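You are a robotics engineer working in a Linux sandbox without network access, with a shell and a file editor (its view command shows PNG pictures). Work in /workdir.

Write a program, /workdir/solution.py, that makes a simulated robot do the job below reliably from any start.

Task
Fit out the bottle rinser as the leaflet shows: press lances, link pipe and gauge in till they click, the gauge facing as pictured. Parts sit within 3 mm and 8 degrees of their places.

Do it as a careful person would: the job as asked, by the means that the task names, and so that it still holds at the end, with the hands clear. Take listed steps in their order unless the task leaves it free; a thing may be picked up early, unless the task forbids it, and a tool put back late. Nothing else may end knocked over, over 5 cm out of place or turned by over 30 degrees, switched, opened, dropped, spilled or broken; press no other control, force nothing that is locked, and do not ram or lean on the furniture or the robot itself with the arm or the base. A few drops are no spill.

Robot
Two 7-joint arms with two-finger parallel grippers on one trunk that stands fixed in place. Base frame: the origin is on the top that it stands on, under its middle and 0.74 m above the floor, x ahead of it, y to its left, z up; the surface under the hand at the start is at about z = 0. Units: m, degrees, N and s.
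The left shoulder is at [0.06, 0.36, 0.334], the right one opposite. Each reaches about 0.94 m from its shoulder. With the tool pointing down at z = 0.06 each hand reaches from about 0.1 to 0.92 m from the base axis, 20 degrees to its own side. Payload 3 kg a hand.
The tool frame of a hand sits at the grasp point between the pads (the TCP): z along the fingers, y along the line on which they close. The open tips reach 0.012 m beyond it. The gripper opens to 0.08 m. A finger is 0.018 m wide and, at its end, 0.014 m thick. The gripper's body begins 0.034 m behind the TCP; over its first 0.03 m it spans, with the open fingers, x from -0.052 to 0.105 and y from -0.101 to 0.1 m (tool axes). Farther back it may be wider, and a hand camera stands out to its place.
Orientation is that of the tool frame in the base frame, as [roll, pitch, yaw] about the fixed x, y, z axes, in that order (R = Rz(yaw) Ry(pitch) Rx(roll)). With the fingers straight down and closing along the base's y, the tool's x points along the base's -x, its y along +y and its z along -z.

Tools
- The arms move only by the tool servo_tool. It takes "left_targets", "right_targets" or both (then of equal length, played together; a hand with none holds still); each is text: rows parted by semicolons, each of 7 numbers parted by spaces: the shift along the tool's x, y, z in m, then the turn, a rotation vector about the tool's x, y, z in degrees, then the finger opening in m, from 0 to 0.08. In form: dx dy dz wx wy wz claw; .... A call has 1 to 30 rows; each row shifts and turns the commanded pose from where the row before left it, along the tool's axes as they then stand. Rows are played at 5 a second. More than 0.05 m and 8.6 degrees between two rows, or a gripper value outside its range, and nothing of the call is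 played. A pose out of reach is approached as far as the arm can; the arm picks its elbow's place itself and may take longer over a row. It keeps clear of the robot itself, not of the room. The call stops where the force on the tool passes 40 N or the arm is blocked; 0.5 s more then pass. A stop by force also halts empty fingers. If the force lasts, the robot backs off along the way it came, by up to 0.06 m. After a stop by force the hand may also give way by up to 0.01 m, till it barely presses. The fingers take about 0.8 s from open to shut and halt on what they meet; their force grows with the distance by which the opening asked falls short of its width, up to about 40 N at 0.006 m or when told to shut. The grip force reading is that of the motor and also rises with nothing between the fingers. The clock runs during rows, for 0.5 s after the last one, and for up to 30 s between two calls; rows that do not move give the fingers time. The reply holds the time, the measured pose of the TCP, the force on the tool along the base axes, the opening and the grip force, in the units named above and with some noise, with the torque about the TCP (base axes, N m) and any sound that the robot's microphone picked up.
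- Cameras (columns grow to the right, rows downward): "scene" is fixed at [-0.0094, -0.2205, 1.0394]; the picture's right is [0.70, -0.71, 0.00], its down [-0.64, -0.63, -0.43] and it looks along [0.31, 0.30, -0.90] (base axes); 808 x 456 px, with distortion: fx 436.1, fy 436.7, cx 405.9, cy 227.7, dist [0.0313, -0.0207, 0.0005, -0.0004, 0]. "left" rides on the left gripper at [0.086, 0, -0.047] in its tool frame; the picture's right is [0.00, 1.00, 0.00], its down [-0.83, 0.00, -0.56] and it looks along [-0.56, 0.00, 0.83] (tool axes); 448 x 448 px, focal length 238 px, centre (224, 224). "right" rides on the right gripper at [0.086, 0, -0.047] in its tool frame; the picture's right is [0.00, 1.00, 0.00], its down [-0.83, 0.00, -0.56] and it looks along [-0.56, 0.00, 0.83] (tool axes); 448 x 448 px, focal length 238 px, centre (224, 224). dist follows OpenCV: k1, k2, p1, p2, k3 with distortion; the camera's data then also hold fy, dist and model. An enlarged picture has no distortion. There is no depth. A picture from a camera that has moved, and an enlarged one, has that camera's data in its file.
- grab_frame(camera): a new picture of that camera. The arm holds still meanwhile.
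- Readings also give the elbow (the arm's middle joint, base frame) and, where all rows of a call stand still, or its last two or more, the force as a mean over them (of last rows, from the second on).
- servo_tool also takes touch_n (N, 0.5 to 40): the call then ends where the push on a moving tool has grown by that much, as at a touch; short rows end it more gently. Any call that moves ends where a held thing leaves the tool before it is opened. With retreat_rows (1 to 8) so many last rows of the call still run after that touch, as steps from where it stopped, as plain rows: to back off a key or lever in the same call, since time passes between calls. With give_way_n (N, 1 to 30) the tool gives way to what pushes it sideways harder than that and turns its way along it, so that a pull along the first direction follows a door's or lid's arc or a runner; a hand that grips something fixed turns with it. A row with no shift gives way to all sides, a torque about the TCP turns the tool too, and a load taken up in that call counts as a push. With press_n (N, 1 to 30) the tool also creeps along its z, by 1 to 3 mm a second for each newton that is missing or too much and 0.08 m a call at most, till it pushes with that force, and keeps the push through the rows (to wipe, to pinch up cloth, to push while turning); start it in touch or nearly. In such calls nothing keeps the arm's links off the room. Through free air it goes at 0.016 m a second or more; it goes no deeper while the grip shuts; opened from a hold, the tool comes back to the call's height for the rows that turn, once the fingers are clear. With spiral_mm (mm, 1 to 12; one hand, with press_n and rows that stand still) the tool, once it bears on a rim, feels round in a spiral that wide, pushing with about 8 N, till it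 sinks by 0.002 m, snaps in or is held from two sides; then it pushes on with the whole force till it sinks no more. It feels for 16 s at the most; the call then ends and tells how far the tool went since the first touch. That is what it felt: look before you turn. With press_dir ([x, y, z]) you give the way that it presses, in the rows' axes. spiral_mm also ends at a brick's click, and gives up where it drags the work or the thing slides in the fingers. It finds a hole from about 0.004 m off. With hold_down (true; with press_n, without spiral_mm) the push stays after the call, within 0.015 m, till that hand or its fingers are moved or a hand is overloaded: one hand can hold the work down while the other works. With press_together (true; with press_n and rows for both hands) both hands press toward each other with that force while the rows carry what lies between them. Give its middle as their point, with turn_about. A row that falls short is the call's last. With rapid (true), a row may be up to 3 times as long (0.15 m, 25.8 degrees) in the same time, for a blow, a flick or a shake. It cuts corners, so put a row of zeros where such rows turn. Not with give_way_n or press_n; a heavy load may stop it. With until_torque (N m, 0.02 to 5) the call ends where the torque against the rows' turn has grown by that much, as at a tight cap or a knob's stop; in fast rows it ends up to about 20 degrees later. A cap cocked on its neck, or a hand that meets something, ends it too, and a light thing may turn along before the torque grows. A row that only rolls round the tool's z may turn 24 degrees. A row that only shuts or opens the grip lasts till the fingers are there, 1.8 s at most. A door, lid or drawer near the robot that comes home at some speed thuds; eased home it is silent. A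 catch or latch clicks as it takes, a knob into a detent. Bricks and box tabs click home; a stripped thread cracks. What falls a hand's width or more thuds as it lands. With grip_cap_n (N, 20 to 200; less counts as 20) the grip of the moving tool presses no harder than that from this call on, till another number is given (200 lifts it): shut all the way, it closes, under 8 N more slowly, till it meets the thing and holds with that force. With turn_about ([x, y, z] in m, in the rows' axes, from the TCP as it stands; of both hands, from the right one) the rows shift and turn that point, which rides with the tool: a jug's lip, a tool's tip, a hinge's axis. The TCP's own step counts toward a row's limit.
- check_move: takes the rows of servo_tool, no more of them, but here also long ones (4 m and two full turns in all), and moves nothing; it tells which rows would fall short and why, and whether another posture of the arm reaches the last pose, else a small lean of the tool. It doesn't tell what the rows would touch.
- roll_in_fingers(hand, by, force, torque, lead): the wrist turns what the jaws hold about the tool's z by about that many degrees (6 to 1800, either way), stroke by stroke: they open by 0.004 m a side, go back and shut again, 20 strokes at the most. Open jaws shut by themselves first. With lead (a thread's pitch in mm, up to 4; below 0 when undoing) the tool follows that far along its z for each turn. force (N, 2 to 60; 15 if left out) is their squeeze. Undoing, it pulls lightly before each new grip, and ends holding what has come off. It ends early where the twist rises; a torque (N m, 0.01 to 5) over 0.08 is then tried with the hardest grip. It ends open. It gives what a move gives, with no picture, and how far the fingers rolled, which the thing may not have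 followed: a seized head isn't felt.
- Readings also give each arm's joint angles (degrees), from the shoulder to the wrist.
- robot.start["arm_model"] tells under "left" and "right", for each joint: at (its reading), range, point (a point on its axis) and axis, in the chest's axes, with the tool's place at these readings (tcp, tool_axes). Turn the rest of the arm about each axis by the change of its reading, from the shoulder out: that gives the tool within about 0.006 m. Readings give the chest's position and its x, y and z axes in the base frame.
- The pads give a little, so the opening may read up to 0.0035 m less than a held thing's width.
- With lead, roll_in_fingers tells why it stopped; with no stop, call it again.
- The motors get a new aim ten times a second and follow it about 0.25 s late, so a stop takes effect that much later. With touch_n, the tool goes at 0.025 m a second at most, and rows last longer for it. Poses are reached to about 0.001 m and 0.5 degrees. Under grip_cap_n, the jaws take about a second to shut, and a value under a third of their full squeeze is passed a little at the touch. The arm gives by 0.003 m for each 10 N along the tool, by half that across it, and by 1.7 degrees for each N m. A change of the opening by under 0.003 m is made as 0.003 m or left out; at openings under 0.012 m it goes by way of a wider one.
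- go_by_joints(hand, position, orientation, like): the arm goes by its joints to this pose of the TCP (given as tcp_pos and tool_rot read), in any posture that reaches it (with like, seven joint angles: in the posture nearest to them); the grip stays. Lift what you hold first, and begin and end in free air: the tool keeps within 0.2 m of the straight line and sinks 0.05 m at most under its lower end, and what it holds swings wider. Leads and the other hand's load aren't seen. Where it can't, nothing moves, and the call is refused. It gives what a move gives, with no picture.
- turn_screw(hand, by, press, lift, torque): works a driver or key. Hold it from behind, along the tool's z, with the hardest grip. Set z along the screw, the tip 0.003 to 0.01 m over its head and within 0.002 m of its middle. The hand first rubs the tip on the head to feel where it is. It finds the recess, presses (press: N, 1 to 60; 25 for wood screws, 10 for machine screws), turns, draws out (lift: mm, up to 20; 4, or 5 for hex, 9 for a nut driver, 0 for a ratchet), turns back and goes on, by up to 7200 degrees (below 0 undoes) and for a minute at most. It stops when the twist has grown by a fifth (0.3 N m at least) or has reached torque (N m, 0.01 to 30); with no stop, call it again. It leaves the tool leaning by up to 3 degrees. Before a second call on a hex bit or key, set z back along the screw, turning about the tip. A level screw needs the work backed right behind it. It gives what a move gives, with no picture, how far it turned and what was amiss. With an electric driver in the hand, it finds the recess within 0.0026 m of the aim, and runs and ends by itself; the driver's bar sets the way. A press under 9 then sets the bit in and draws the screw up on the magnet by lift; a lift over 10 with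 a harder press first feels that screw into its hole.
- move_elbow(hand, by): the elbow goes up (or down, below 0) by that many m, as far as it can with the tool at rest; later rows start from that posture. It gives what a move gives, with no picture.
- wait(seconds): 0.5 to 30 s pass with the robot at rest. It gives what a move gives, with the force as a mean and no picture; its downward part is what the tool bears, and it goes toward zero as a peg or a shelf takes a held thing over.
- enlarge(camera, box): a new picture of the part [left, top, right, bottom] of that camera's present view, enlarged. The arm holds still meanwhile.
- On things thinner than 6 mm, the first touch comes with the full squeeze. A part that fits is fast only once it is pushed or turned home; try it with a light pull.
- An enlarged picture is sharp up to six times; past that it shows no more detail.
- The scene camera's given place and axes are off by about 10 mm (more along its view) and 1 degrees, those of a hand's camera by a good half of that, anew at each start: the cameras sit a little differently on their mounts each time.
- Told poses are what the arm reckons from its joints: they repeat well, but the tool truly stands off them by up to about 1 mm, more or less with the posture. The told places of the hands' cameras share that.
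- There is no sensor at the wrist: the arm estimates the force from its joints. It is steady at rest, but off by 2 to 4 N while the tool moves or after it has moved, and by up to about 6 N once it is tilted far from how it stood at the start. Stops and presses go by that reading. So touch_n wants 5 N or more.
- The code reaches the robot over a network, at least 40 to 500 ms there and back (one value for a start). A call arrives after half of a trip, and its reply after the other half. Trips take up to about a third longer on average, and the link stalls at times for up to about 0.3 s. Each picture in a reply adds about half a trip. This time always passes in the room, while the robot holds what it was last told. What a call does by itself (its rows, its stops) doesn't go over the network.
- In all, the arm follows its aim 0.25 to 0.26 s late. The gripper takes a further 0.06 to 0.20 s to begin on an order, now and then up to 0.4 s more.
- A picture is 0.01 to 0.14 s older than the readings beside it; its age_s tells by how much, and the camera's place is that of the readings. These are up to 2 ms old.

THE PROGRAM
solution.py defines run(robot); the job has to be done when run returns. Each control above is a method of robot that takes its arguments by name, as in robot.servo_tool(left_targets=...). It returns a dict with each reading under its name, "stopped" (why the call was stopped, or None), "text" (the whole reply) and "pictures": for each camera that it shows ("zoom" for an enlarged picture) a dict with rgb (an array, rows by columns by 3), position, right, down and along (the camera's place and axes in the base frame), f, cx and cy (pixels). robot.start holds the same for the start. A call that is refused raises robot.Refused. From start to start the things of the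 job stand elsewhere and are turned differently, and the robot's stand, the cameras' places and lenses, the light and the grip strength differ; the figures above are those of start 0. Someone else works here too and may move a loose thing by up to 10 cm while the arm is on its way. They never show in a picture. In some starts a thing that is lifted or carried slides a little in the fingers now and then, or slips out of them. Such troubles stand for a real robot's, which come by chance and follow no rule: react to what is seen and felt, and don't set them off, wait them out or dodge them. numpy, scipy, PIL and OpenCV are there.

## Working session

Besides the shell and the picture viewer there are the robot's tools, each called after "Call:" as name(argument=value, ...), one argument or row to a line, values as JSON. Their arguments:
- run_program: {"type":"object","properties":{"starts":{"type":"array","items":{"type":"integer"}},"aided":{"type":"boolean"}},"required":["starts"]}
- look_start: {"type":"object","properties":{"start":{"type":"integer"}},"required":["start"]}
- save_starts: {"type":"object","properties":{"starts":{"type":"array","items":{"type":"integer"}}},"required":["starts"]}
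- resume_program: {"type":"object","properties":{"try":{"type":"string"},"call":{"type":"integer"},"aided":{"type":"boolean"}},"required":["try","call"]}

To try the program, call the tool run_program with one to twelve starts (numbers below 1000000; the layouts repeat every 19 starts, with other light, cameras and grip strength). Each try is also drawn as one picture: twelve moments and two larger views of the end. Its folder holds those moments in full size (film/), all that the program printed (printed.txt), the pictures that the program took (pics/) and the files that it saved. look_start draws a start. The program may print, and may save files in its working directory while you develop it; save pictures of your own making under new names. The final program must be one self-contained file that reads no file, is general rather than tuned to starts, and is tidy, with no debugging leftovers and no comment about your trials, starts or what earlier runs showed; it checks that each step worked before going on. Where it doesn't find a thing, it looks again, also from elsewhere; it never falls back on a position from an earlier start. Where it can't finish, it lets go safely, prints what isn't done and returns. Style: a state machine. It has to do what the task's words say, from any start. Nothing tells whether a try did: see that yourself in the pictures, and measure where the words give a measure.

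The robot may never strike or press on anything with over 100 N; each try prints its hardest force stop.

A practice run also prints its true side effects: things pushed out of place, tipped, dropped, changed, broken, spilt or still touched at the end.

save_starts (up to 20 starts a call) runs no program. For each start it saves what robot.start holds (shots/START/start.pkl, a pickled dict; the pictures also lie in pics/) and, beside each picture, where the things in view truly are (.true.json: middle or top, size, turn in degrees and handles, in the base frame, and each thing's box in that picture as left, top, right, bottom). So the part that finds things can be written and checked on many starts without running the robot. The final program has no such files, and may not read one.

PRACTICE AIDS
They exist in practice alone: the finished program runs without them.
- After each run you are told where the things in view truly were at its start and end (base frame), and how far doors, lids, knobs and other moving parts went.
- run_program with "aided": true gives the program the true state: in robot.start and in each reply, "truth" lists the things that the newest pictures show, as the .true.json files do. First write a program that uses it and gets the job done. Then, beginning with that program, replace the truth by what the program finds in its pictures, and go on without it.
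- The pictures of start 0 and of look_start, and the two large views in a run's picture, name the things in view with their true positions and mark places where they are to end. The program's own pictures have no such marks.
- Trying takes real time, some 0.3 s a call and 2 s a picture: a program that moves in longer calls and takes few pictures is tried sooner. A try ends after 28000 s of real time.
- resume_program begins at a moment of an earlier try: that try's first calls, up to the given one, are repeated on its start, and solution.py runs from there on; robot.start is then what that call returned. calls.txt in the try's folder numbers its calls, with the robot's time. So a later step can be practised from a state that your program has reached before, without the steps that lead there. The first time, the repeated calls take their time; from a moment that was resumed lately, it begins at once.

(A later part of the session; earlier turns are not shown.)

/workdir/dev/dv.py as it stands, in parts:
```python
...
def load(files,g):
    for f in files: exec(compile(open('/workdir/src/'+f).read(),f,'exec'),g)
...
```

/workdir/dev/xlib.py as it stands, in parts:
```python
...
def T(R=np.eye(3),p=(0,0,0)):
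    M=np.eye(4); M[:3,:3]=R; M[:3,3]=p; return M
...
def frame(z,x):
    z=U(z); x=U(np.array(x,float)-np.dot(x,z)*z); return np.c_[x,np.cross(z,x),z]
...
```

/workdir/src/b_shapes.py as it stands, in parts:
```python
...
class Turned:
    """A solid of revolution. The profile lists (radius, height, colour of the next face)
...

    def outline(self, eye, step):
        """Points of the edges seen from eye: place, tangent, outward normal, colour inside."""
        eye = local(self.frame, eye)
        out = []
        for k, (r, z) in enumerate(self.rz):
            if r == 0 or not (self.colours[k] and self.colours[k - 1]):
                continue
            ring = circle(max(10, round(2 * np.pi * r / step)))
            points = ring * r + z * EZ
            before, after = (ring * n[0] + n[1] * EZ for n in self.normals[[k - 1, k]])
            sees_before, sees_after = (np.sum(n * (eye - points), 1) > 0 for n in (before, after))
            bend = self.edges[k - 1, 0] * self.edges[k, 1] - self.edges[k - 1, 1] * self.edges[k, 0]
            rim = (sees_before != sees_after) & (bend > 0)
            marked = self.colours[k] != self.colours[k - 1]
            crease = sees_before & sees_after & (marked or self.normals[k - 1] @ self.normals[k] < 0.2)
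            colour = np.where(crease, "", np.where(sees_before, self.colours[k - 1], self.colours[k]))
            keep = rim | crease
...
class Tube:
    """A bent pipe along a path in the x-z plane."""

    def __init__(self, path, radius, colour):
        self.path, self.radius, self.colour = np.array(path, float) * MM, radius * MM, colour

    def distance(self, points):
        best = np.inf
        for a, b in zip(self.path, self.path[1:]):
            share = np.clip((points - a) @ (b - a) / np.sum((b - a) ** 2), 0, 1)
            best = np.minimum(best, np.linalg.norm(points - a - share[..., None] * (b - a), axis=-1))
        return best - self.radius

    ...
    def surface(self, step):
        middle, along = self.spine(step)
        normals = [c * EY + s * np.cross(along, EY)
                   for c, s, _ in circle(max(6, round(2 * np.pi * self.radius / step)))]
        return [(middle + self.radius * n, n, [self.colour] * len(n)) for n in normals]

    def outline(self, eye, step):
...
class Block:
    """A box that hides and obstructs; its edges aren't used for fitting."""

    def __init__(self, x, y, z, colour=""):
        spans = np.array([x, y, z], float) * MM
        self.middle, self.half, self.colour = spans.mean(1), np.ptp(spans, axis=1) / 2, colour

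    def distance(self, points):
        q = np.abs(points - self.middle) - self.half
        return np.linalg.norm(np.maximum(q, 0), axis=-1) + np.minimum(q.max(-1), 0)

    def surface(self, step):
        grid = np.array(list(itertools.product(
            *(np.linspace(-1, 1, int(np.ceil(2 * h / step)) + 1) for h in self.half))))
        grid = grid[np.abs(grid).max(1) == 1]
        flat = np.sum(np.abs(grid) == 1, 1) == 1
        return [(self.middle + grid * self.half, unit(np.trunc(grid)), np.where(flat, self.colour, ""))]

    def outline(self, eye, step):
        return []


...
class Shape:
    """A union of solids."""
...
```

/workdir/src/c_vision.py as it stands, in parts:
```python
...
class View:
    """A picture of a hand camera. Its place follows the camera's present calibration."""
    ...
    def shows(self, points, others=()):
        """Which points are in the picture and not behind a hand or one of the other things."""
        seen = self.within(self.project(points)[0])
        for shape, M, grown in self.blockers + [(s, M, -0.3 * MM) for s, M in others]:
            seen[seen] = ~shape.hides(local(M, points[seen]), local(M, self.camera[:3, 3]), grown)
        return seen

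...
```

View /workdir/pics/a.png

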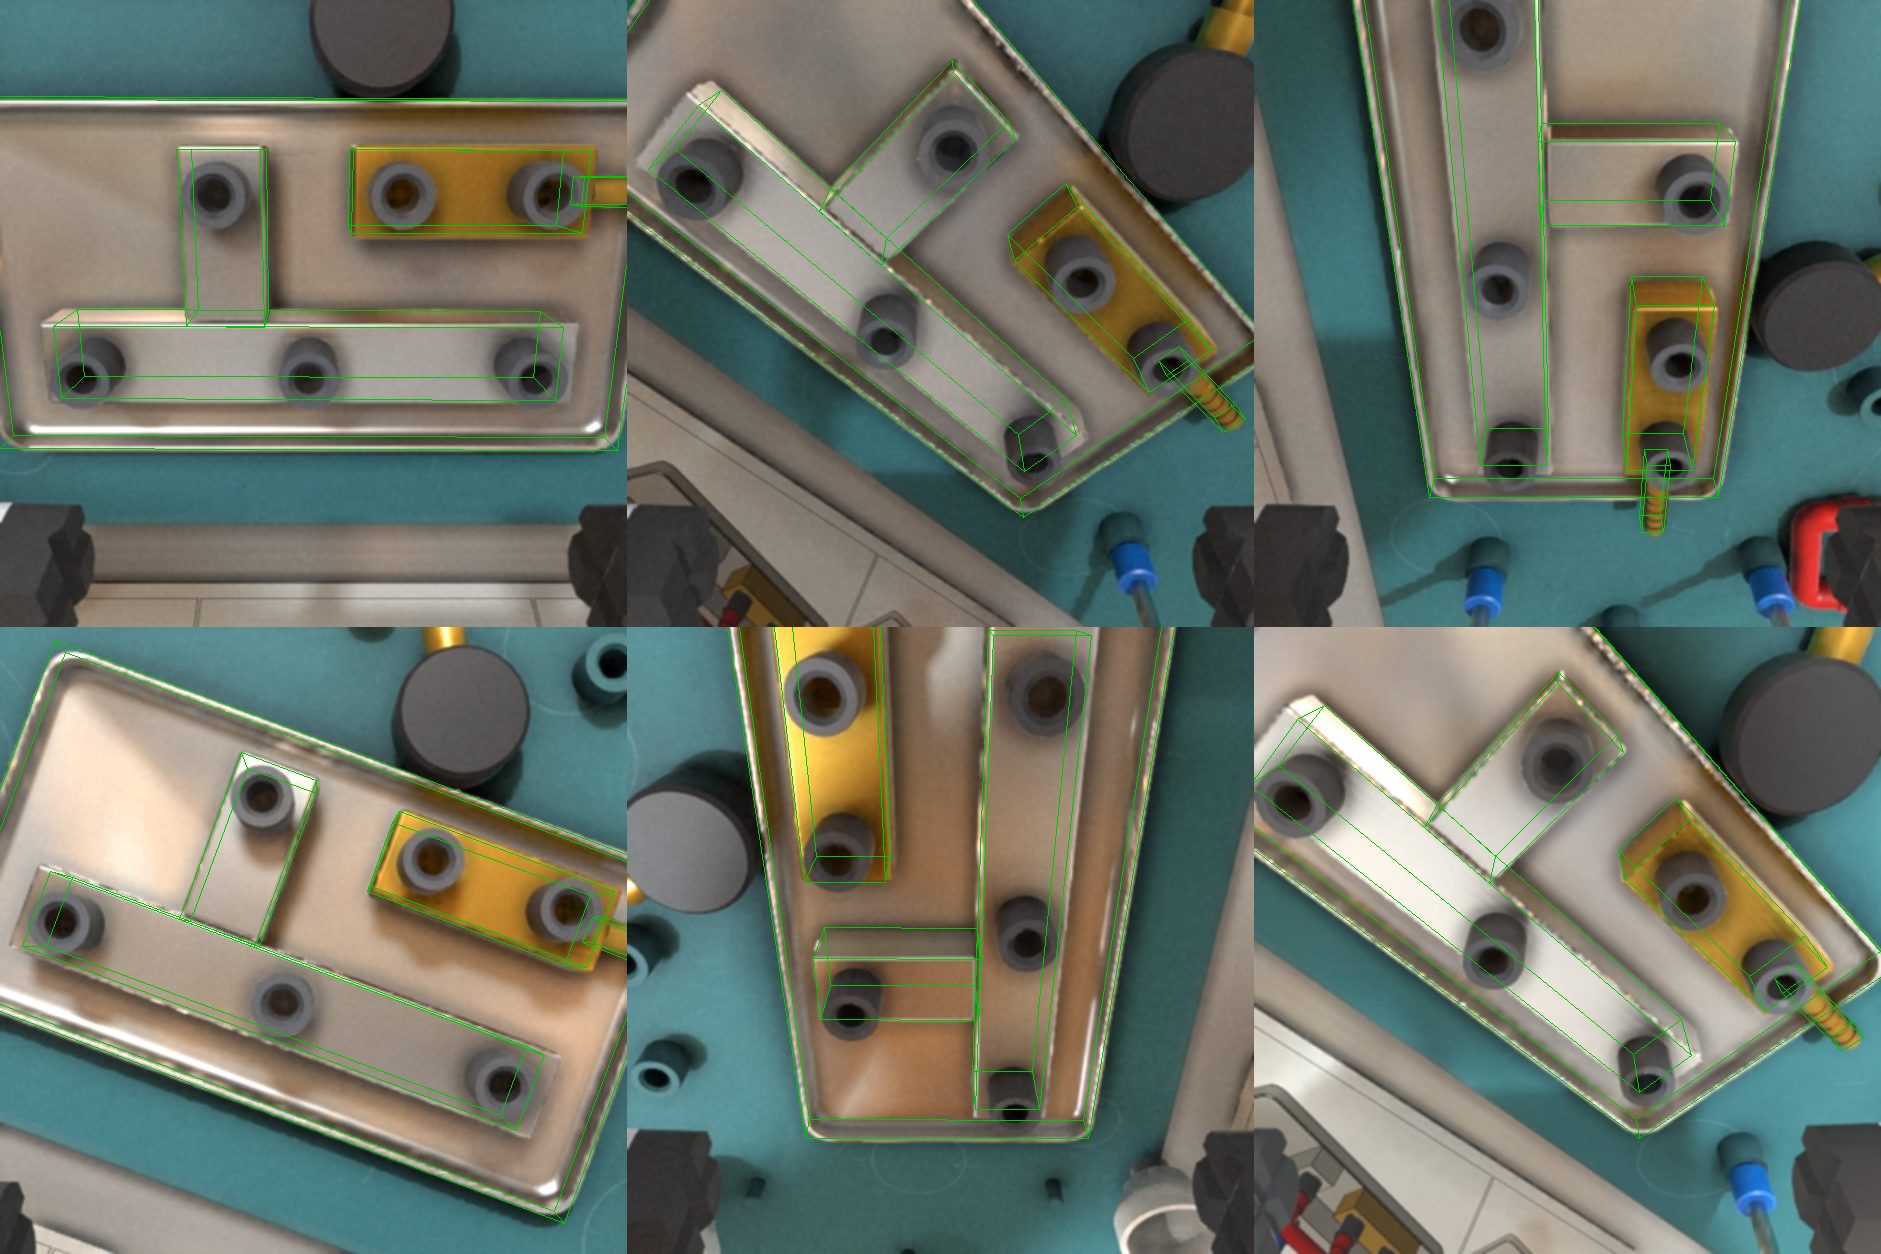

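```bash
cd /workdir; grep -n "spiral\|press\|cup touch\|short" runs/006_start6/printed.txt | cut -c1-900; tail -5 runs/006_start6/printed.txt | cut -c1-600; python3 - <<'E'
import pickle
d=pickle.load(open('/workdir/shots/6/start.pkl','rb')); print([k for k in d]); print({k:(v if k not in('point','axis','range') else '') for k,v in d['arm_model']['left'].items()})
E
grep -n "STOP" -r runs/*/printed.txt | head; cat runs/006_start6/calls.txt | tail -5 | cut -c1-300
```

```text
40:>> spiral t 76.0 [0.4064, 0.0005, 0.1048] [179.9, -0.9, 135.1] F [-0.6, -0.5, -0.2] M [0.04, 0.11, -0.08] w 0.0079 g 43.8 ["left joints allow a turn about the tool's z of: [250.0, -120.0]", 'the left tool went since the first touch: [-0.0032, 0.0009, -0.0016]', 'heard: snap', 'stopped in row 5 (left hand): it sank and bears again, or is held from two sides; the commanded pose is now the measured one'] ['left_mean force', 'right_mean force', "left joints allow a turn about the tool's z of", 'the left tool went since the first touch', 'heard', 'stopped in row 5 (left hand)'] stopped in row 5 (left hand): it sank and bears again, or is held from two sides; the commanded pose is now the measured one
41:>> press t 78.8 [0.4068, 0.0001, 0.1047] [179.8, -0.7, 135.1] F [-8.8, 8.5, 29.4] M [0.06, 0.16, -0.09] w 0.0079 g 44.3 ["left joints allow a turn about the tool's z of: [250.0, -160.0]"] ['left_mean force', 'right_mean force', "left joints allow a turn about the tool's z of"] None
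44:{'stopped': None, 'text': "left hand would fall short: row 3 (row 3: the arm would meet the robot's body; short by 0.49 m and 0.0 degrees; another posture of the arm reaches the last pose)", 'left hand would fall short': "row 3 (row 3: the arm would meet the robot's body; short by 0.49 m and 0.0 degrees; another posture of the arm reaches the last pose)", 'truth': [{'name': 'neck cup', 'centre': [0.486, -0.16, 0.03], 'size': [0.05, 0.05, 0.04], 'yaw': 1.0, 'tilt': 0, 'foot_top_z': [0.01, 0.05]}, {'name': 'neck cup', 'centre': [0.345, -0.278, 0.03], 'size': [0.05, 0.05, 0.04], 'yaw': -42.0, 'tilt': 0, 'foot_top_z': [0.01, 0.05]}, {'name': 'neck cup', 'centre': [0.241, -0.183, 0.03], 'size': [0.05, 0.05, 0.04], 'yaw': 26.0, 'tilt': 0, 'foot_top_z': [0.01, 0.05]}, {'name': 'spray lance', 'centre': [0.406, 0.078, 0.086], 'size': [0.018, 0.018, 0.098], 'yaw': -90.0, 'tilt': 0, 'foot_top_z'
55:>> cup touch t 110.5 [0.4065, 0.0008, 0.1069] [180.0, 0.1, -179.8] F [2.6, -0.6, -0.5] M [0.06, 0.28, 0.16] w 0.0482 g 21.2 ["right joints allow a turn about the tool's z of: [60.0, -300.0]", "stopped in row 16 (right hand): the force on the tool changed by as much as was asked; the commanded pose now lies on the row's line, as far along as the tool got"] ["right joints allow a turn about the tool's z of", 'stopped in row 16 (right hand)'] stopped in row 16 (right hand): the force on the tool changed by as much as was asked; the commanded pose now lies on the row's line, as far along as the tool got
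right_grasp_force: 0.1
right_joint angles: [-6.2, -36.0, 15.8, 156.7, 10.9, 58.6, 0.9]
right_elbow: [-0.0591, -0.325, 0.636]
chest position: [0.0, -0.0, 0.3339]
chest axes: [[1.0, -0.0001, 0.0], [0.0001, 1.0, 0.0], [0.0, 0.0, 1.0]]
['stopped', 'text', 'clock', 'left_tcp_pos', 'left_tool_rot', 'left_wrist_force', 'left_wrist_torque', 'left_gripper_width', 'left_grasp_force', 'left_joint angles', 'left_elbow', 'right_tcp_pos', 'right_tool_rot', 'right_wrist_force', 'right_wrist_torque', 'right_gripper_width', 'right_grasp_force', 'right_joint angles', 'right_elbow', 'chest position', 'chest axes', 'pictures', 'arm_model']
{'at': [9.68, 0.83, 6.21, 121.67, -0.11, 57.49, 15.99], 'range': '', 'point': '', 'axis': '', 'slides': [False, False, False, False, False, False, False], 'tcp': [0.5826, 0.2114, -0.0289], 'tool_axes': [[-1.0, -0.0005, -0.0003], [-0.0005, 1.0, 0.0], [0.0003, 0.0, -1.0]]}
runs/005_start6/printed.txt:35:STOP stopped in row 5 (left hand): the force on the tool passed its limit at 53 N (the readings are from after the stop) (hand on the other arm); the commanded pose is now the measured one
runs/006_start6/printed.txt:37:STOP stopped in row 6 (left hand): the force on the tool changed by as much as was asked; the commanded pose now lies on the row's line, as far along as the tool got
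runs/006_start6/printed.txt:39:STOP stopped in row 5 (left hand): it sank and bears again, or is held from two sides; the commanded pose is now the measured one
runs/006_start6/printed.txt:54:STOP stopped in row 16 (right hand): the force on the tool changed by as much as was asked; the commanded pose now lies on the row's line, as far along as the tool got
72 110.7 s enlarge
73 112.3 s servo_tool
74 113.6 s servo_tool
75 113.9 s enlarge
76 116.2 s go_by_joints
```

```bash
cd /workdir; cat > src/a_base.py <<'E'
"""Fits out the bottle rinser as its leaflet shows.

Three lances are pressed into the back row of sockets, a neck cup is slid onto each, then the
link pipe and the gauge are pressed into the front row, the dial facing away from the cups.
Things are found by fitting their shapes to the pictures of the hand cameras. A part that lies
the wrong way for its socket is passed from one hand to the other.
"""
import functools
import itertools
from dataclasses import dataclass, field

import cv2
import numpy as np
from scipy.ndimage import gaussian_filter1d
from scipy.optimize import least_squares
from scipy.spatial.transform import Rotation

MM = 0.001
EX, EY, EZ = np.eye(3)
HANDS = ("left", "right")


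class Trouble(Exception):
    """A step didn't go as planned."""


# ---------------------------------------------------------------- poses

def unit(v):
    v = np.asarray(v, float)
    return v / (np.linalg.norm(v, axis=-1, keepdims=True) + 1e-12)


def pose(R=None, p=(0, 0, 0)):
    M = np.eye(4)
    M[:3, :3] = np.eye(3) if R is None else R
    M[:3, 3] = p
    return M


def turn(axis, degrees):
    return cv2.Rodrigues(unit(axis) * np.radians(degrees))[0]


def axes(z, x):
    """The rotation with this z axis whose x axis is nearest to x."""
    z = unit(z)
    x = unit(np.asarray(x, float) - np.dot(x, z) * z)
    return np.column_stack([x, np.cross(z, x), z])


def inverse(M):
    return np.linalg.inv(M)


def place(M, points):
    return np.asarray(points, float) @ M[:3, :3].T + M[:3, 3]


def local(M, points):
    return (np.asarray(points, float) - M[:3, 3]) @ M[:3, :3]


def shifted(M, by):
    return pose(M[:3, :3], M[:3, 3] + by)


def backed(M, distance):
    """The tool pose drawn back along the fingers."""
    return shifted(M, -distance * M[:3, 2])


def raised(M, height):
    return shifted(M, max(0, height - M[2, 3]) * EZ)


def small(v):
    """The pose for a shift v[:3] and a rotation vector v[3:]."""
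    return pose(cv2.Rodrigues(np.array(v[3:], float))[0], v[:3])


def twist(M):
    return np.r_[M[:3, 3], Rotation.from_matrix(M[:3, :3]).as_rotvec()]


def angle(a, b):
    return np.degrees(np.arccos(np.clip(np.sum(unit(a) * unit(b), -1), -1, 1)))


def apart(A, B):
    """Distance (m) and angle (degrees) between two poses."""
    v = twist(inverse(A) @ B)
    return np.linalg.norm(v[:3]), np.degrees(np.linalg.norm(v[3:]))


def sweep(A, B, pace, turn_pace, long_way=False):
    """Poses on the straight way from A to B. The z axis swings while the tool spins about it."""
    lean, hinge = angle(A[:3, 2], B[:3, 2]), np.cross(A[:3, 2], B[:3, 2]) + 1e-9 * A[:3, 0]
    rest = (turn(hinge, lean) @ A[:3, :3]).T @ B[:3, :3]
    spin = np.degrees(np.arctan2(rest[1, 0], rest[0, 0]))
    spin -= np.copysign(360, spin) * long_way
    shift = B[:3, 3] - A[:3, 3]
    n = int(max(np.linalg.norm(shift) / pace, np.hypot(lean, spin) / turn_pace)) + 1
    return [pose(turn(hinge, lean * s) @ A[:3, :3] @ turn(EZ, spin * s), A[:3, 3] + s * shift)
            for s in np.arange(1, n + 1) / n]
E
python3 - <<'E'
import re
p='/workdir/src/b_shapes.py'; s=open(p).read()
s=s.replace('''    """A box that hides and obstructs; its edges aren't used for fitting."""''','''    """A box. The upper edges of one that has a colour are used for fitting."""''')
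s=s.replace('''    def outline(self, eye, step):
        return []
''','''    def outline(self, eye, step):
        out = []
        for way, side in itertools.product((0, 1), (-1, 1)) if self.colour else ():
            along, outward = np.eye(3)[way], side * np.eye(3)[1 - way]
            run = np.arange(2 * MM - self.half[way], self.half[way] - 2 * MM, step)
            points = self.middle + (outward + EZ) * self.half + np.outer(run, along)
            out.append((points, *(np.tile(v, (len(run), 1)) for v in (along, outward + EZ)), [""] * len(run)))
        return out
''')
s=s.replace('''    """A bent pipe along a path in the x-z plane."""''','''    """A bent pipe along a path."""''')
s=s.replace('''        normals = [c * EY + s * np.cross(along, EY)
''','''        first = unit(np.cross(along, EY))
        normals = [c * first + s * np.cross(along, first)
''')
s=s.replace("np.sum((b - a) ** 2), 0, 1)","(np.sum((b - a) ** 2) + 1e-12), 0, 1)")
s+='''

def gaps(shape, poses, obstacles, enough):
    """For each pose of the shape, the least distance to the obstacles, up to enough."""
    poses = np.array(poses)
    least = np.full(len(poses), float(enough))
    for other, M in obstacles:
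        probe, solid, relative = shape, other, inverse(M) @ poses
        if other.radius < shape.radius:
            probe, solid, relative = other, shape, inverse(relative)
        bound = solid.distance(relative[:, :3] @ np.r_[probe.middle, 1]) - probe.radius
        for k in np.flatnonzero((bound < least) & (least > 0)):
            least[k] = min(least[k], solid.distance(place(relative[k], probe.points)).min())
    return least
'''
open(p,'w').write(s)
E
cat > src/d_models.py <<'E'


# ---------------------------------------------------------------- the hand

NOMINAL_MOUNT = pose(axes((-0.5622, 0, 0.827), EY), (0.086, 0, -0.047))
FULL_OPENING = 0.08


@functools.cache
def hand_in_mm(opening, camera):
    half = opening / 2
    solids = [Block((-20, 20), (-101, 101), (-115, -34)), Block((-53, -20), (-18, 18), (-82, -45))]
    if camera:
        solids += [Block((68, 108), (-17, 17), (-84, -38)), Block((20, 75), (-9, 9), (-102, -62)),
                   Block((-60, 45), (-60, 60), (-160, -100))]
    for side in (-1, 1):
        for width, inner, outer, length in ((9, 0, 14.5, (-6, 12)), (10, 1, 22, (-20, -6)), (11, 7, 27, (-35, -20))):
            solids.append(Block((-width, width), sorted((side * (half + inner), side * (half + outer))), length))
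    return Shape(*solids, step=8 * MM)


def hand_shape(opening, camera=True):
    """The gripper in its tool frame."""
    return hand_in_mm(round(opening / MM), camera)


# ---------------------------------------------------------------- the parts

@dataclass(eq=False)
class Grasp:
    """A way to hold a part. A final grasp leaves the part free to go into its place."""
    tool: np.ndarray
    width: float
    opening: float
    cost: float
    final: bool


def grasps(point, R, width, opening, cost=0, final=False, tilts=(0,), rolls=(0,), depths=(3,), sides=(0,)):
    """Grasps of a point (mm), with the tool rolled about its x and tilted about its y from R."""
    return [Grasp(backed(pose(R @ turn(EX, roll) @ turn(EY, tilt) @ turn(EZ, side), np.array(point) * MM), depth * MM),
                  width * MM, opening * MM, cost + abs(tilt) / 40 + (depth - depths[0]) / 10, final)
            for tilt, roll, depth, side in itertools.product(tilts, rolls, depths, sides)]


@dataclass(eq=False)
class Kind:
    """A sort of thing. Its origin is on its seat, and its z is up when it is fitted."""
    name: str
    shape: Shape
    colour: str
    mark: tuple
    rests: list
    spins: int = 1
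    grasps: list = ()
    travel: float = 0.0
    clicks: bool = True

    def alike(self, M):
        """The poses that can't be told from M."""
        return [M @ pose(turn(EZ, 360 * k / self.spins)) for k in range(self.spins)]


def headings(*rotations, pace=15):
    return [turn(EZ, yaw) @ R for R in rotations for yaw in range(0, 360, pace)]


def spigot(colour, radius, length, collar, height):
    return [(0, -length, colour), (radius - 1, -length, colour), (radius, 1 - length, colour),
            (radius, 0, colour), (collar, 0, colour), (collar, height, colour), (0, height, "")]


UPRIGHT, FROM_TOP, FROM_SIDE = np.eye(3), axes(-EZ, EX), axes(-EY, -EZ)
BOTH_SIDES, ROLLS, TILTS = (0, 180), (0, -10, 10, -20, 20), (0, -20, 20, -40, 40)

LANCE = Kind(
    "lance", colour="blue", mark=(0, 0, 8), spins=24, travel=17 * MM,
    shape=Shape(Turned([(0, -17, "steel"), (4, -17, "steel"), (5, -16, "steel"), (5, 0, "blue"), (9, 0, "blue"),
                        (9, 14.6, "blue"), (7.6, 16, "blue"), (4, 16, "steel"), (4, 70, "brass"),
                        (4, 76.5, "brass"), (1.5, 81, "brass"), (0, 81, "")])),
    rests=[UPRIGHT] + headings(turn(EX, 93), turn(EX, 65), turn(EX, 115), pace=10),
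    grasps=grasps((0, 0, 50), FROM_TOP, 8, 30, final=True, tilts=TILTS)
    + grasps((0, 0, 8), FROM_SIDE, 18, 32, 1, tilts=TILTS, depths=(3, 6), sides=BOTH_SIDES)
    + grasps((0, 0, 27), FROM_SIDE, 8, 20, 2, tilts=TILTS, depths=(3, 7), sides=BOTH_SIDES))

CUP = Kind(
    "neck cup", colour="white", mark=(0, 0, 20), spins=24, travel=65 * MM, clicks=False,
    shape=Shape(Turned([(r, z, "white") for r, z in ((4.5, 0), (10, 0), (10, 10), (17, 12), (25, 28), (25, 40),
                                                     (22, 40), (22, 29), (14, 15), (4.5, 15))])),
    rests=[UPRIGHT, turn(EX, 180)] + headings(turn(EX, 64), turn(EX, 90), turn(EX, 25), pace=20),
    grasps=grasps((0, 0, 34), FROM_TOP, 50, 66, final=True, tilts=(0, -15, 15, -30, 30, -45, 45), depths=(4,))
    + grasps((0, 0, 34), FROM_TOP, 50, 66, tilts=(-65, 65, -90, 90))
    + grasps((0, 0, 5), UPRIGHT, 20, 36, 1, tilts=(0, -30, 30), depths=(7,)))

BEND = [(21.6 + 8.4 * np.cos(a), 0, 19.6 + 8.4 * np.sin(a)) for a in np.linspace(0, np.pi / 2, 6)]
LINK = Kind(
    "link pipe", colour="red", mark=(0, 0, 13), spins=2, travel=18 * MM,
    shape=Shape(Tube([(30, 0, 7)] + BEND + [(-x, y, z) for x, y, z in BEND[::-1]] + [(-30, 0, 7)], 7, "red"),
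                *(Turned(spigot("red", 5, 18, 8.5, 11), at=(x, 0, 0)) for x in (-30, 30))),
    rests=headings(UPRIGHT, turn(EX, 92), turn(EX, 62), turn(EX, 122)),
    grasps=grasps((0, 0, 28), FROM_TOP, 14, 26, final=True, rolls=(0, -15, 15, -25, 25, -35, 35))
    + grasps((0, 0, 28), FROM_TOP, 14, 26, 2, rolls=[s * a for a in range(55, 136, 10) for s in (-1, 1)],
             depths=(3, 7))
    + [g for x in (-30, 30) for g in grasps((x, 0, 4), FROM_SIDE, 17, 29, 1, tilts=TILTS, rolls=ROLLS,
                                            depths=(3, 5.5), sides=BOTH_SIDES)])

GAUGE = Kind(
    "gauge", colour="brass", mark=(0, 0, -2), travel=17 * MM,
    shape=Shape(Turned(spigot("brass", 4.9, 17, 7.15, 14)[:-2] + [(7.15, 14, ""), (0, 14, "")]),
                Turned([(0, -10.7, "black"), (22.3, -10.7, "black"), (24, -9, "black"), (24, 10.5, "dial"),
                        (0, 10.5, "")], at=(0, 0, 35), axis=EY)),
    rests=headings(UPRIGHT, turn(EX, -90), turn(EX, -65), turn(EX, -115), turn(EY, 110)),
    grasps=grasps((0, 0, 50), FROM_TOP, 22, 31, final=True, tilts=(0, -15, 15), sides=BOTH_SIDES)
    + [g for R in (FROM_SIDE, turn(EZ, 180) @ FROM_SIDE)
       for g in grasps((0, 0, 1.5), R, 14.3, 28, 1, tilts=TILTS, rolls=ROLLS, depths=(3, 5), sides=BOTH_SIDES)
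       + grasps((0, 0, 35), R, 48, 60, 2, tilts=(0, -20, 20), depths=(3, 6), sides=(0, -30, 30, 150, 180, 210))])


# ---------------------------------------------------------------- the rinser and its surroundings

BACK_ROW, FRONT_ROW = [(31, y) for y in (-78, 0, 78)], [(-31, y) for y in (-30, 30, 78)]
SOCKET = [(5.25, -18, "dark"), (10.2, -18, "steel"), (10.2, 0, "steel"), (6.7, 0, "steel"), (5.25, -1.8, "dark")]
SOCKETS = Shape(*(Turned(SOCKET, at=(x, y, 0)) for x, y in BACK_ROW + FRONT_ROW))
SOCKET_HEIGHT, BOARD_HEIGHT = 54 * MM, 10 * MM

PAN = Kind(
    "rinser pan", colour="brass", mark=(-31, 57, -18), rests=headings(UPRIGHT, pace=5),
    shape=Shape(*SOCKETS.solids, Block((16, 46), (-97, 97), (-43, -18), "steel"),
                Block((-46, 16), (-45, -15), (-43, -18), "steel"), Block((-46, -16), (14, 96), (-43, -18), "brass"),
                Block((-36, -26), (96, 136), (-31, -21)), Block((-62.5, 72.5), (-125, 125), (-44, -42)),
                *(Block((x - 1, x + 1), (-125, 125), (-44, -32.5), "steel") for x in (-61.5, 71.5)),
                *(Block((-62.5, 72.5), (y - 1, y + 1), (-44, -32.5), "steel") for y in (-124, 124)), step=5 * MM))

STEPS = ([(LANCE, pose(p=(x * MM, y * MM, 0))) for x, y in BACK_ROW]
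         + [(CUP, pose(p=(x * MM, y * MM, 16 * MM))) for x, y in BACK_ROW]
         + [(LINK, pose(turn(EZ, 90), (-31 * MM, 0, 0))), (GAUGE, pose(turn(EZ, 90), (-31 * MM, 78 * MM, 0)))])

BOARD = Shape(Block((-140, 140), (-280, 280), (-10, 0), "teal"), step=20 * MM)
BOARD_UNDER_PAN = pose(p=(-25 * MM, 0, BOARD_HEIGHT - SOCKET_HEIGHT))
HOLDER, PEG = (Shape(Turned([(0, 0, ""), (r, 0, ""), (r, 15, ""), (0, 15, "")])) for r in (10, 4))
BOARD_FITTINGS = ([(HOLDER, xy) for xy in ((75, 175), (5, 230), (-65, 175), (-100, -25), (-100, -85), (-100, 60))]
                  + [(PEG, xy) for xy in ((85, -170), (7, -230), (-71, -170))])


def slab(x, y, z):
    return Shape(Block(x, y, z), step=0.1)


TABLE = slab((-1000, 1500), (-1500, 1500), (-200, 0))
UNSURVEYED = slab((-160, 160), (-400, 400), (0, 120))
KEEP_OUT = [(slab((0, 300), (-320, 320), (0, 340)), pose(turn(EY, 35), (0.148, 0, -BOARD_HEIGHT))),  # leaflet
            (slab((375, 800), (-1500, 1500), (0, 1500)), pose()),  # wall behind the leaflet
            (slab((-800, 800), (600, 900), (0, 1500)), pose()),  # wall on the left
            (slab((265, 800), (-1500, -280), (320, 500)), pose())]  # shelf
TRUNK = Shape(Block((-50, 92), (-48, 48), (0, 125)), Tube([(0, 0, 0), (0, 0, 1100)], 35, ""), step=20 * MM)
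E
cat > src/e_kin.py <<'E'


# ---------------------------------------------------------------- arm kinematics

class Chain:
    """Kinematics of one arm, for many postures at once. Joint angles are in degrees."""

    def __init__(self, model, chest):
        self.zero = np.array(model["at"], float)
        self.low, self.high = np.array(model["range"], float).T
        self.points = place(chest, model["point"])
        self.axes = unit(np.array(model["axis"]) @ chest[:3, :3].T)
        tool = np.array(model["tool_axes"], float)
        self.tool = chest @ pose(axes(tool[2], tool[0]), model["tcp"])

    def forward(self, q):
        """Tool poses, and the joints' points and axes."""
        R, p = np.tile(np.eye(3), (len(q), 1, 1)), np.zeros((len(q), 3))
        points, ways = [], []
        for point, axis, a in zip(self.points, self.axes, np.radians(q - self.zero).T[..., None, None]):
            points.append(R @ point + p)
            ways.append(R @ axis)
            K = np.cross(np.eye(3), axis)
            R = R @ (np.eye(3) + np.sin(a) * K + (1 - np.cos(a)) * K @ K)
            p = points[-1] - R @ point
        tools = np.tile(np.eye(4), (len(q), 1, 1))
        tools[:, :3, :3], tools[:, :3, 3] = R, p
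        return tools @ self.tool, np.stack(points, 1), np.stack(ways, 1)

    def spine(self, q):
        """The shoulder, elbow, wrist and the top of the hand for each posture."""
        tools, points, _ = self.forward(q)
        return np.stack([points[:, 1], points[:, 3], points[:, 4], points[:, 6] - 0.107 * tools[:, :3, 2]], 1)

    def margin(self, q):
        return np.minimum(q - self.low, self.high - q).min(-1)

    def step(self, q, goals, wish=0.0):
        """One least-squares step toward the goals; wish is followed as far as the tool stays put."""
        tools, points, ways = self.forward(q)
        spin = Rotation.from_matrix(goals[:, :3, :3] @ tools[:, :3, :3].transpose(0, 2, 1)).as_rotvec()
        miss = np.hstack([goals[:, :3, 3] - tools[:, :3, 3], 0.2 * spin])
        J = np.concatenate([np.cross(ways, tools[:, None, :3, 3] - points), 0.2 * ways], 2)
        Jt, size = J.transpose(0, 2, 1), np.linalg.norm(miss, axis=1)
        wish = np.radians(wish + 0 * q)[..., None]
        damping = (1e-5 + 0.05 * size ** 2)[:, None, None] * np.eye(6)
        move = (wish + J @ np.linalg.solve(Jt @ J + damping, miss[..., None] - Jt @ wish))[..., 0]
        move *= np.minimum(1, 0.4 / (np.abs(move).max(1, keepdims=True) + 1e-9))
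        return np.clip(q + np.degrees(move), self.low, self.high), size

    def follow(self, q, path):
        """The postures along a path of near poses with the least joint motion, or None if out of reach."""
        q, postures = np.array([q], float), []
        for goal in path:
            for _ in range(3):
                q, miss = self.step(q, goal[None])
            if miss[0] > 2 * MM or self.margin(q)[0] < 2:
                return None
            postures.append(q[0])
        return np.array(postures)

    def solve(self, goals, easy):
        """For each goal a posture near the easy one, and its room to the joint limits (below 0: none)."""
        wrists = np.linspace(self.low[6], self.high[6], 7)[1::2]
        q = np.tile([np.r_[easy[:6], wrist] for wrist in wrists], (len(goals), 1))
        goals = np.repeat(goals, len(wrists), 0)
        for k in range(32):
            away = np.maximum(0, 25 - (q - self.low)) - np.maximum(0, 25 - (self.high - q))
            q, miss = self.step(q, goals, (0.5 * away + 0.05 * (easy - q) * (np.arange(7) < 6)) * (k < 26))
        room = np.where(miss < MM, self.margin(q), -1).reshape(-1, len(wrists))
        best = room.argmax(1) + len(wrists) * np.arange(len(room))
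        return q[best], room.max(1)
E
cat > src/f_cell.py <<'E'


# ---------------------------------------------------------------- what is where

@dataclass(eq=False)
class Part:
    kind: Kind
    pose: np.ndarray
    views: list = field(default_factory=list)

    @property
    def body(self):
        return self.kind.shape, self.pose

    @property
    def middle(self):
        return place(self.pose, self.kind.shape.middle)


class Cell:
    """The board, the pan, the loose parts and the steps that are done."""

    def __init__(self):
        self.board = self.pan = None
        self.surveyed = False
        self.loose, self.done = [], set()

    def seat(self, step):
        return self.pan @ STEPS[step][1]

    def fitted(self, steps=None):
        return [(STEPS[step][0].shape, self.seat(step)) for step in (self.done if steps is None else steps)]

    def missing(self, kind):
        """How many parts of a kind are needed and not yet found."""
        needed = sum(k is kind and step not in self.done for step, (k, _) in enumerate(STEPS))
        return needed - sum(part.kind is kind for part in self.loose)

    def ground(self):
        return [(TABLE, pose())] + ([] if self.board is None else [(BOARD, self.board)])

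    def things(self, but=None):
        """The pan and the parts that no hand holds."""
        if self.pan is None:
            return []
        return [(PAN.shape, self.pan)] + self.fitted() + [part.body for part in self.loose if part is not but]

    def obstacles(self, but=None):
        """All that stands on the ground or around it."""
        found = [(TRUNK, pose())] + self.things(but)
        if self.board is not None:
            found += [(shape, self.board @ M) for shape, M in KEEP_OUT]
            found += [(shape, self.board @ pose(p=(x * MM, y * MM, 0))) for shape, (x, y) in BOARD_FITTINGS]
            found += [] if self.surveyed else [(UNSURVEYED, self.board)]
        return found
E
cat > src/g_arm.py <<'E'


# ---------------------------------------------------------------- the arms

DOWN = axes(-EZ, -EX)
ROW, ROW_TURN = 0.045, 8.0
LINK_RADIUS = 0.075
TRAVEL_GAP = 12 * MM


class Arm:
    """One arm with its hand, its camera and the part that it holds."""

    def __init__(self, robot, name, readings, cell):
        self.robot, self.name, self.readings, self.cell = robot, name, readings, cell
        chest = pose(np.array(readings["chest axes"]).T, readings["chest position"])
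        self.chain = Chain(readings["arm_model"][name], chest)
        self.shoulder = self.chain.points[1]
        self.column = Shape(Tube(np.outer([0, 1], EZ) * (self.shoulder[2] / MM), 85, ""), step=30 * MM)
        self.rest = pose(DOWN, self.shoulder * [1, 1.05, 0] + [0.27, 0, 0.62])
        self.easy = self.chain.solve([self.rest], self.joints)[0][0]
        self.mount = NOMINAL_MOUNT.copy()
        self.opening = FULL_OPENING
        self.other = self.part = self.hold = self.grasp = None
        self.snaps = 0

    @property
    def tool(self):
        R = Rotation.from_euler("xyz", self.readings[self.name + "_tool_rot"], degrees=True).as_matrix()
        return pose(R, self.readings[self.name + "_tcp_pos"])

    @property
    def joints(self):
        return np.array(self.readings[self.name + "_joint angles"], float)

    @property
    def width(self):
        return self.readings[self.name + "_gripper_width"]

    def call(self, control, **arguments):
        try:
            reply = getattr(self.robot, control)(**arguments)
        except self.robot.Refused as refusal:
            raise Trouble(f"{control} was refused: {refusal}") from refusal
        self.readings.update(reply)
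        self.snaps += sum(str(reply.get("heard")).count(sound) for sound in ("snap", "click"))
        return reply

    # ---- clearance

    def bodies(self):
        """The arm, the hand and its load as obstacles."""
        links = Shape(Tube(self.chain.spine(self.joints[None])[0] / MM, LINK_RADIUS / MM, ""), step=50 * MM)
        load = [(self.part.kind.shape, self.tool @ self.hold)] if self.part else []
        return [(links, pose()), (hand_shape(self.width), self.tool)] + load

    def columns(self):
        return [(arm.column, pose(p=arm.shoulder * [1, 1, 0])) for arm in (self, self.other)]

    def link_gaps(self, postures, obstacles):
        """For each posture, the least distance of the forearm and wrist to the obstacles."""
        spine = self.chain.spine(postures)
        balls = np.concatenate([np.linspace(spine[:, 1], spine[:, 2], 8), spine[None, :, 3]])
        return np.min([shape.distance(local(M, balls)).min(0) for shape, M in obstacles], 0) - LINK_RADIUS

    def keeps_clear(self, tools, postures, obstacles):
        """Whether a way keeps its distance, or at least the distance that its ends have."""
        bodies = [(hand_shape(self.width), np.eye(4))] + ([(self.part.kind.shape, self.hold)] if self.part else [])
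        for shape, M in bodies:
            for others in (obstacles, self.columns()):
                gap = gaps(shape, np.array(tools) @ M, others, TRAVEL_GAP)
                if gap.min() < min(gap[0], gap[-1]) - MM:
                    return False
        gap = self.link_gaps(postures, obstacles + self.columns()[1:])
        return gap.min() >= min(gap[0] - MM, 0)

    # ---- finding a way

    def line(self, q, start, legs):
        """The poses and postures along straight legs, or None if the arm can't follow them."""
        tools = [start]
        for goal, long_way in legs:
            tools += sweep(tools[-1], goal, ROW / 3, ROW_TURN / 2, long_way)
        postures = self.chain.follow(q, tools)
        return None if postures is None else (tools, postures)

    def route(self, goal, then=(), obstacles=None):
        """The lowest clear way to the goal from which the arm can go on straight through the poses then.

        It is a list of legs (pose, how), where how is a posture for a move by joints, or else
        tells whether the hand spins the long way round. None if there is no way."""
        if obstacles is None:
            obstacles = self.cell.ground() + self.cell.obstacles() + self.other.bodies()
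        start, onward = self.tool, [(M, False) for M in then]
        lowest = min(start[2, 3], goal[2, 3])
        for rise, long_way in itertools.product((0, 0.04, 0.08, 0.13, 0.2), (False, True)):
            legs = [(raised(start, lowest + rise), False), (raised(goal, lowest + rise), long_way), (goal, False)]
            way = self.line(self.joints, start, legs)
            if way and self.line(way[1][-1], goal, onward) and self.keeps_clear(*way, obstacles):
                return legs
        last, room = self.chain.solve([then[-1] if then else goal], self.easy)
        back = room[0] > 0 and self.line(last[0], then[-1] if then else goal, onward[-2::-1] + [(goal, False)])
        for height in (0.25, 0.35, 0.45) if back else ():
            up = self.line(self.joints, start, [(raised(start, height), False)])
            down = self.line(back[1][-1], goal, [(raised(goal, height), False)])
            if up and down:
                swing = np.linspace(up[1][-1], down[1][-1], 40)
                tools = up[0] + list(self.chain.forward(swing)[0]) + down[0][::-1]
                if self.keeps_clear(tools, np.vstack([up[1], swing, down[1][::-1]]), obstacles):
                    return [(up[0][-1], False), (down[0][-1], down[1][-1]), (goal, False)]
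        return None

    # ---- moving

    def play(self, path, **options):
        """Servos through the poses; tells why it stopped, if it did."""
        steps = [twist(inverse(A) @ B) for A, B in zip([self.tool] + path, path)]
        rows = [" ".join(f"{v:.5f}" for v in (*step[:3], *np.degrees(step[3:]), self.opening)) for step in steps]
        for first in range(0, len(rows), 30):
            reply = self.call("servo_tool", **{self.name + "_targets": "; ".join(rows[first:first + 30])}, **options)
            if reply["stopped"]:
                return reply["stopped"]
        return None

    def stand(self, rows, **options):
        return self.play([self.tool] * rows, **options)

    def drive(self, legs):
        """Goes along the legs of a route."""
        for by_joints, group in itertools.groupby(legs, lambda leg: np.ndim(leg[1]) > 0):
            path = [self.tool]
            for goal, how in group:
                if by_joints:
                    orientation = Rotation.from_matrix(goal[:3, :3]).as_euler("xyz", degrees=True)
                    stopped = self.call("go_by_joints", hand=self.name, position=goal[:3, 3].tolist(),
                                        orientation=orientation.tolist(), like=how.tolist())["stopped"]
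                elif how or not np.allclose(goal, path[-1], atol=2 * MM):
                    path += sweep(path[-1], goal, ROW, ROW_TURN, how) + [goal]
            if not by_joints:
                stopped = self.play(path[1:] + path[-1:]) if path[1:] else None
            if stopped:
                raise Trouble(f"the {self.name} arm {stopped}")
        distance, turned = apart(self.tool, legs[-1][0])
        if distance > 15 * MM or turned > 5:
            raise Trouble(f"the {self.name} arm fell short of its goal")

    def travel(self, goal, then=()):
        legs = self.route(goal, then)
        if legs is None:
            raise Trouble(f"the {self.name} arm has no clear way")
        self.drive(legs)

    def straight(self, goal):
        self.drive([(goal, False)])

    def settle(self, goal):
        """Takes up the last millimetres to a near pose."""
        for _ in range(3):
            distance, turned = apart(self.tool, goal)
            if distance < 0.5 * MM and turned < 0.4:
                break
            if stopped := self.play(sweep(self.tool, goal, ROW / 2, ROW_TURN / 2) + [goal] * 2):
                raise Trouble(f"the {self.name} arm {stopped}")

    def feel(self, goal, force=8):
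        """Goes slowly toward a pose; tells whether a touch ended the move."""
        return bool(self.play(sweep(self.tool, goal, 4 * MM, 1) + [goal], touch_n=force))

    def fingers(self, opening, **options):
        self.opening = min(opening, FULL_OPENING)
        self.stand(2, **options)

    def park(self):
        """Goes high up on its own side, out of the other arm's way, and eases its posture."""
        if apart(self.tool, self.rest)[0] > 20 * MM:
            self.travel(self.rest)
        if np.abs(self.joints - self.easy).max() > 15:
            self.drive([(self.rest, self.easy)])

    # ---- looking

    def viewpoint(self, target, distance, heading, lean):
        """The tool pose whose camera looks at the target, leaning from straight down toward the heading."""
        R = turn(EZ, heading) @ turn(EY, -lean) @ axes(-EZ, EY)
        return pose(R, target - distance * R[:, 2]) @ inverse(self.mount)

    def look(self, target=None, radius=None):
        """A picture: the whole view, or the part of it around a point, enlarged."""
        if target is None:
            picture = self.call("grab_frame", camera=self.name)["pictures"][self.name]
        else:
            whole = self.robot.start["pictures"][self.name]
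            size = whole["rgb"].shape[0]
            x, y, depth = local(self.tool @ self.mount, target)
            half = np.clip(radius / max(depth, MM) * whole["f"], size / 12 + 1, size / 2)
            u, v = np.clip(np.array([x, y]) / max(depth, MM) * whole["f"] + size / 2, half, size - half)
            box = [round(side) for side in (u - half, v - half, u + half, v + half)]
            picture = self.call("enlarge", camera=self.name, box=box)["pictures"]["zoom"]
        blockers = [(hand_shape(self.width, camera=False), self.tool, MM),
                    (hand_shape(self.other.width), self.other.tool, MM)]
        return View(picture, self.tool, self.mount, blockers)
E
cat > dev/t0.py <<'E'
from dv import *
t=time.time()
load(['a_base.py','b_shapes.py','c_vision.py','d_models.py','e_kin.py','f_cell.py','g_arm.py'],globals())
print(time.time()-t)
for k in(LANCE,CUP,LINK,GAUGE,PAN): print(k.name,len(k.shape.points),k.shape.radius,len(k.grasps),len(k.rests))
print(len(hand_shape(0.03).points),hand_shape(0.03).radius,[ (len(s.points),round(s.radius,2)) for s in [TABLE,UNSURVEYED,TRUNK,BOARD]+[k[0] for k in KEEP_OUT]])
for k in(LANCE,CUP,LINK,GAUGE):
    g=[gaps(hand_shape(g.opening),[backed(g.tool,d) for d in(0,.01,.02,.035)],[(k.shape,pose())],.01).min() for g in k.grasps]
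    print(k.name,np.round(np.array(g)*1000).astype(int).tolist())
E
python3 dev/t0.py
```

```text
0.38542842864990234
lance 383 0.050543340662299395 45 109
neck cup 1146 0.03260064308013687 14 56
link pipe 802 0.044654127416073504 243 96
gauge 888 0.04060554158485102 278 120
rinser pan 5640 0.15106143510346148 0 72
2282 0.13835773144854746 [(1722, np.float64(2.01)), (114, np.float64(0.48)), (779, np.float64(0.56)), (960, np.float64(0.32)), (124, np.float64(0.44)), (1352, np.float64(1.74)), (730, np.float64(1.16)), (234, np.float64(0.72))]
lance [6, 8, 8, 10, 10, 7, 7, 7, 7, 7, 7, 7, 7, 7, 7, 7, 7, 7, 7, 7, 7, 1, 7, 4, 7, 3, 3, 3, 3, 2, 2, 2, 2, 2, 2, 2, 2, 1, 1, 1, 1, 2, 2, 2, 2]
neck cup [8, 8, 8, 8, 8, 8, 8, 8, 8, 8, 8, 3, 1, 1]
link pipe [6, 6, 6, 6, 6, 6, 6, 6, 6, 6, 6, 6, 6, 6, 6, 6, 6, 6, 6, 6, 6, 6, 6, 6, 6, 6, 6, 6, 6, 6, 6, 6, 6, 6, 6, 6, 6, 6, 6, 6, 6, 6, 6, 6, 6, 6, 6, 6, 6, 6, 6, 6, 6, 6, 6, 6, 6, 6, 6, 6, 6, 6, 6, 6, 6, 6, 6, 5, 5, 6, 6, 6, 6, 6, 6, 5, 5, 6, 6, 6, 6, 6, 6, 6, 6, 6, 6, 6, 6, 6, 6, 3, 3, 3, 3, 6, 6, 6, 6, 0, 0, 0, 0, 4, 4, 6, 6, 5, 5, 6, 6, 5, 5, 6, 6, 5, 5, 6, 6, 4, 4, 6, 6, 1, 1, 1, 1, 3, 3, 3, 3, -2, -2, -2, -2, 5, 5, 5, 5, -6, -6, -5, -5, 6, 6, 6, 6, 6, 6, 6, 6, 6, 6, 6, 6, 6, 6, 6, 6, 6, 6, 6, 6, 6, 6, 6, 6, 6, 6, 6, 6, 5, 5, 6, 6, 6, 6, 6, 6, 5, 5, 6, 6, 6, 6, 6, 6, 3, 3, 3, 3, 6, 6, 6, 6, 0, 0, 0, 0, 6, 6, 6, 6, 4, 4, 6, 6, 5, 5, 6, 6, 5, 5, 6, 6, 4, 4, 6, 6, 5, 5, 6, 6, 1, 1, 1, 1, -2, -2, -2, -2, 3, 3, 3, 3, -6, -6, -5, -5, 5, 5, 5, 5]
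gauge [5, 5, 5, 5, 5, 5, 4, 4, 4, 4, 4, 4, 4, 4, 4, 4, 4, 4, 3, 3, 3, 3, 3, 3, 3, 3, 2, 2, 3, 3, 2, 2, 3, 3, 2, 2, 3, 3, 2, 2, 2, 2, 2, 2, 2, 2, 1, 1, 1, 1, 1, 1, 1, 1, 1, 1, 1, 1, 1, 1, 1, 1, 1, 1, 1, 1, 2, 2, 2, 2, 1, 1, 2, 2, 1, 1, 2, 2, 1, 1, 2, 2, 1, 1, 2, 2, -2, -2, -2, -2, -3, -3, -3, -3, -3, -3, -3, -3, -2, -2, -2, -2, -2, -2, -2, -2, 6, 6, 6, 6, 6, 6, 6, 6, 6, 6, 6, 6, 6, 5, 5, 5, 6, 5, 6, 5, 5, 5, 6, 5, 6, 5, 5, 5, 6, 5, 6, 5, 5, 5, 6, 5, 4, 4, 4, 4, 4, 4, 4, 4, 4, 4, 4, 4, 3, 3, 3, 3, 3, 3, 3, 3, 2, 2, 3, 3, 2, 2, 2, 2, 2, 2, 2, 2, 1, 1, 2, 2, 1, 1, 2, 2, 1, 1, 1, 1, 1, 1, 1, 1, 1, 1, 1, 1, 1, 1, 2, 2, 1, 1, 2, 2, 1, 1, 2, 2, 1, 1, 2, 2, 1, 1, 2, 2, 1, 1, 2, 2, 1, 1, 2, 2, -2, -2, -2, -2, -2, -2, -2, -2, -2, -2, -2, -2, -2, -2, -2, -2, -2, -2, -2, -2, 6, 6, 6, 6, 6, 6, 6, 6, 6, 6, 6, 6, 6, 5, 5, 5, 6, 5, 6, 5, 5, 5, 6, 5, 6, 5, 5, 5, 6, 5, 6, 5, 5, 5, 6, 5]
```

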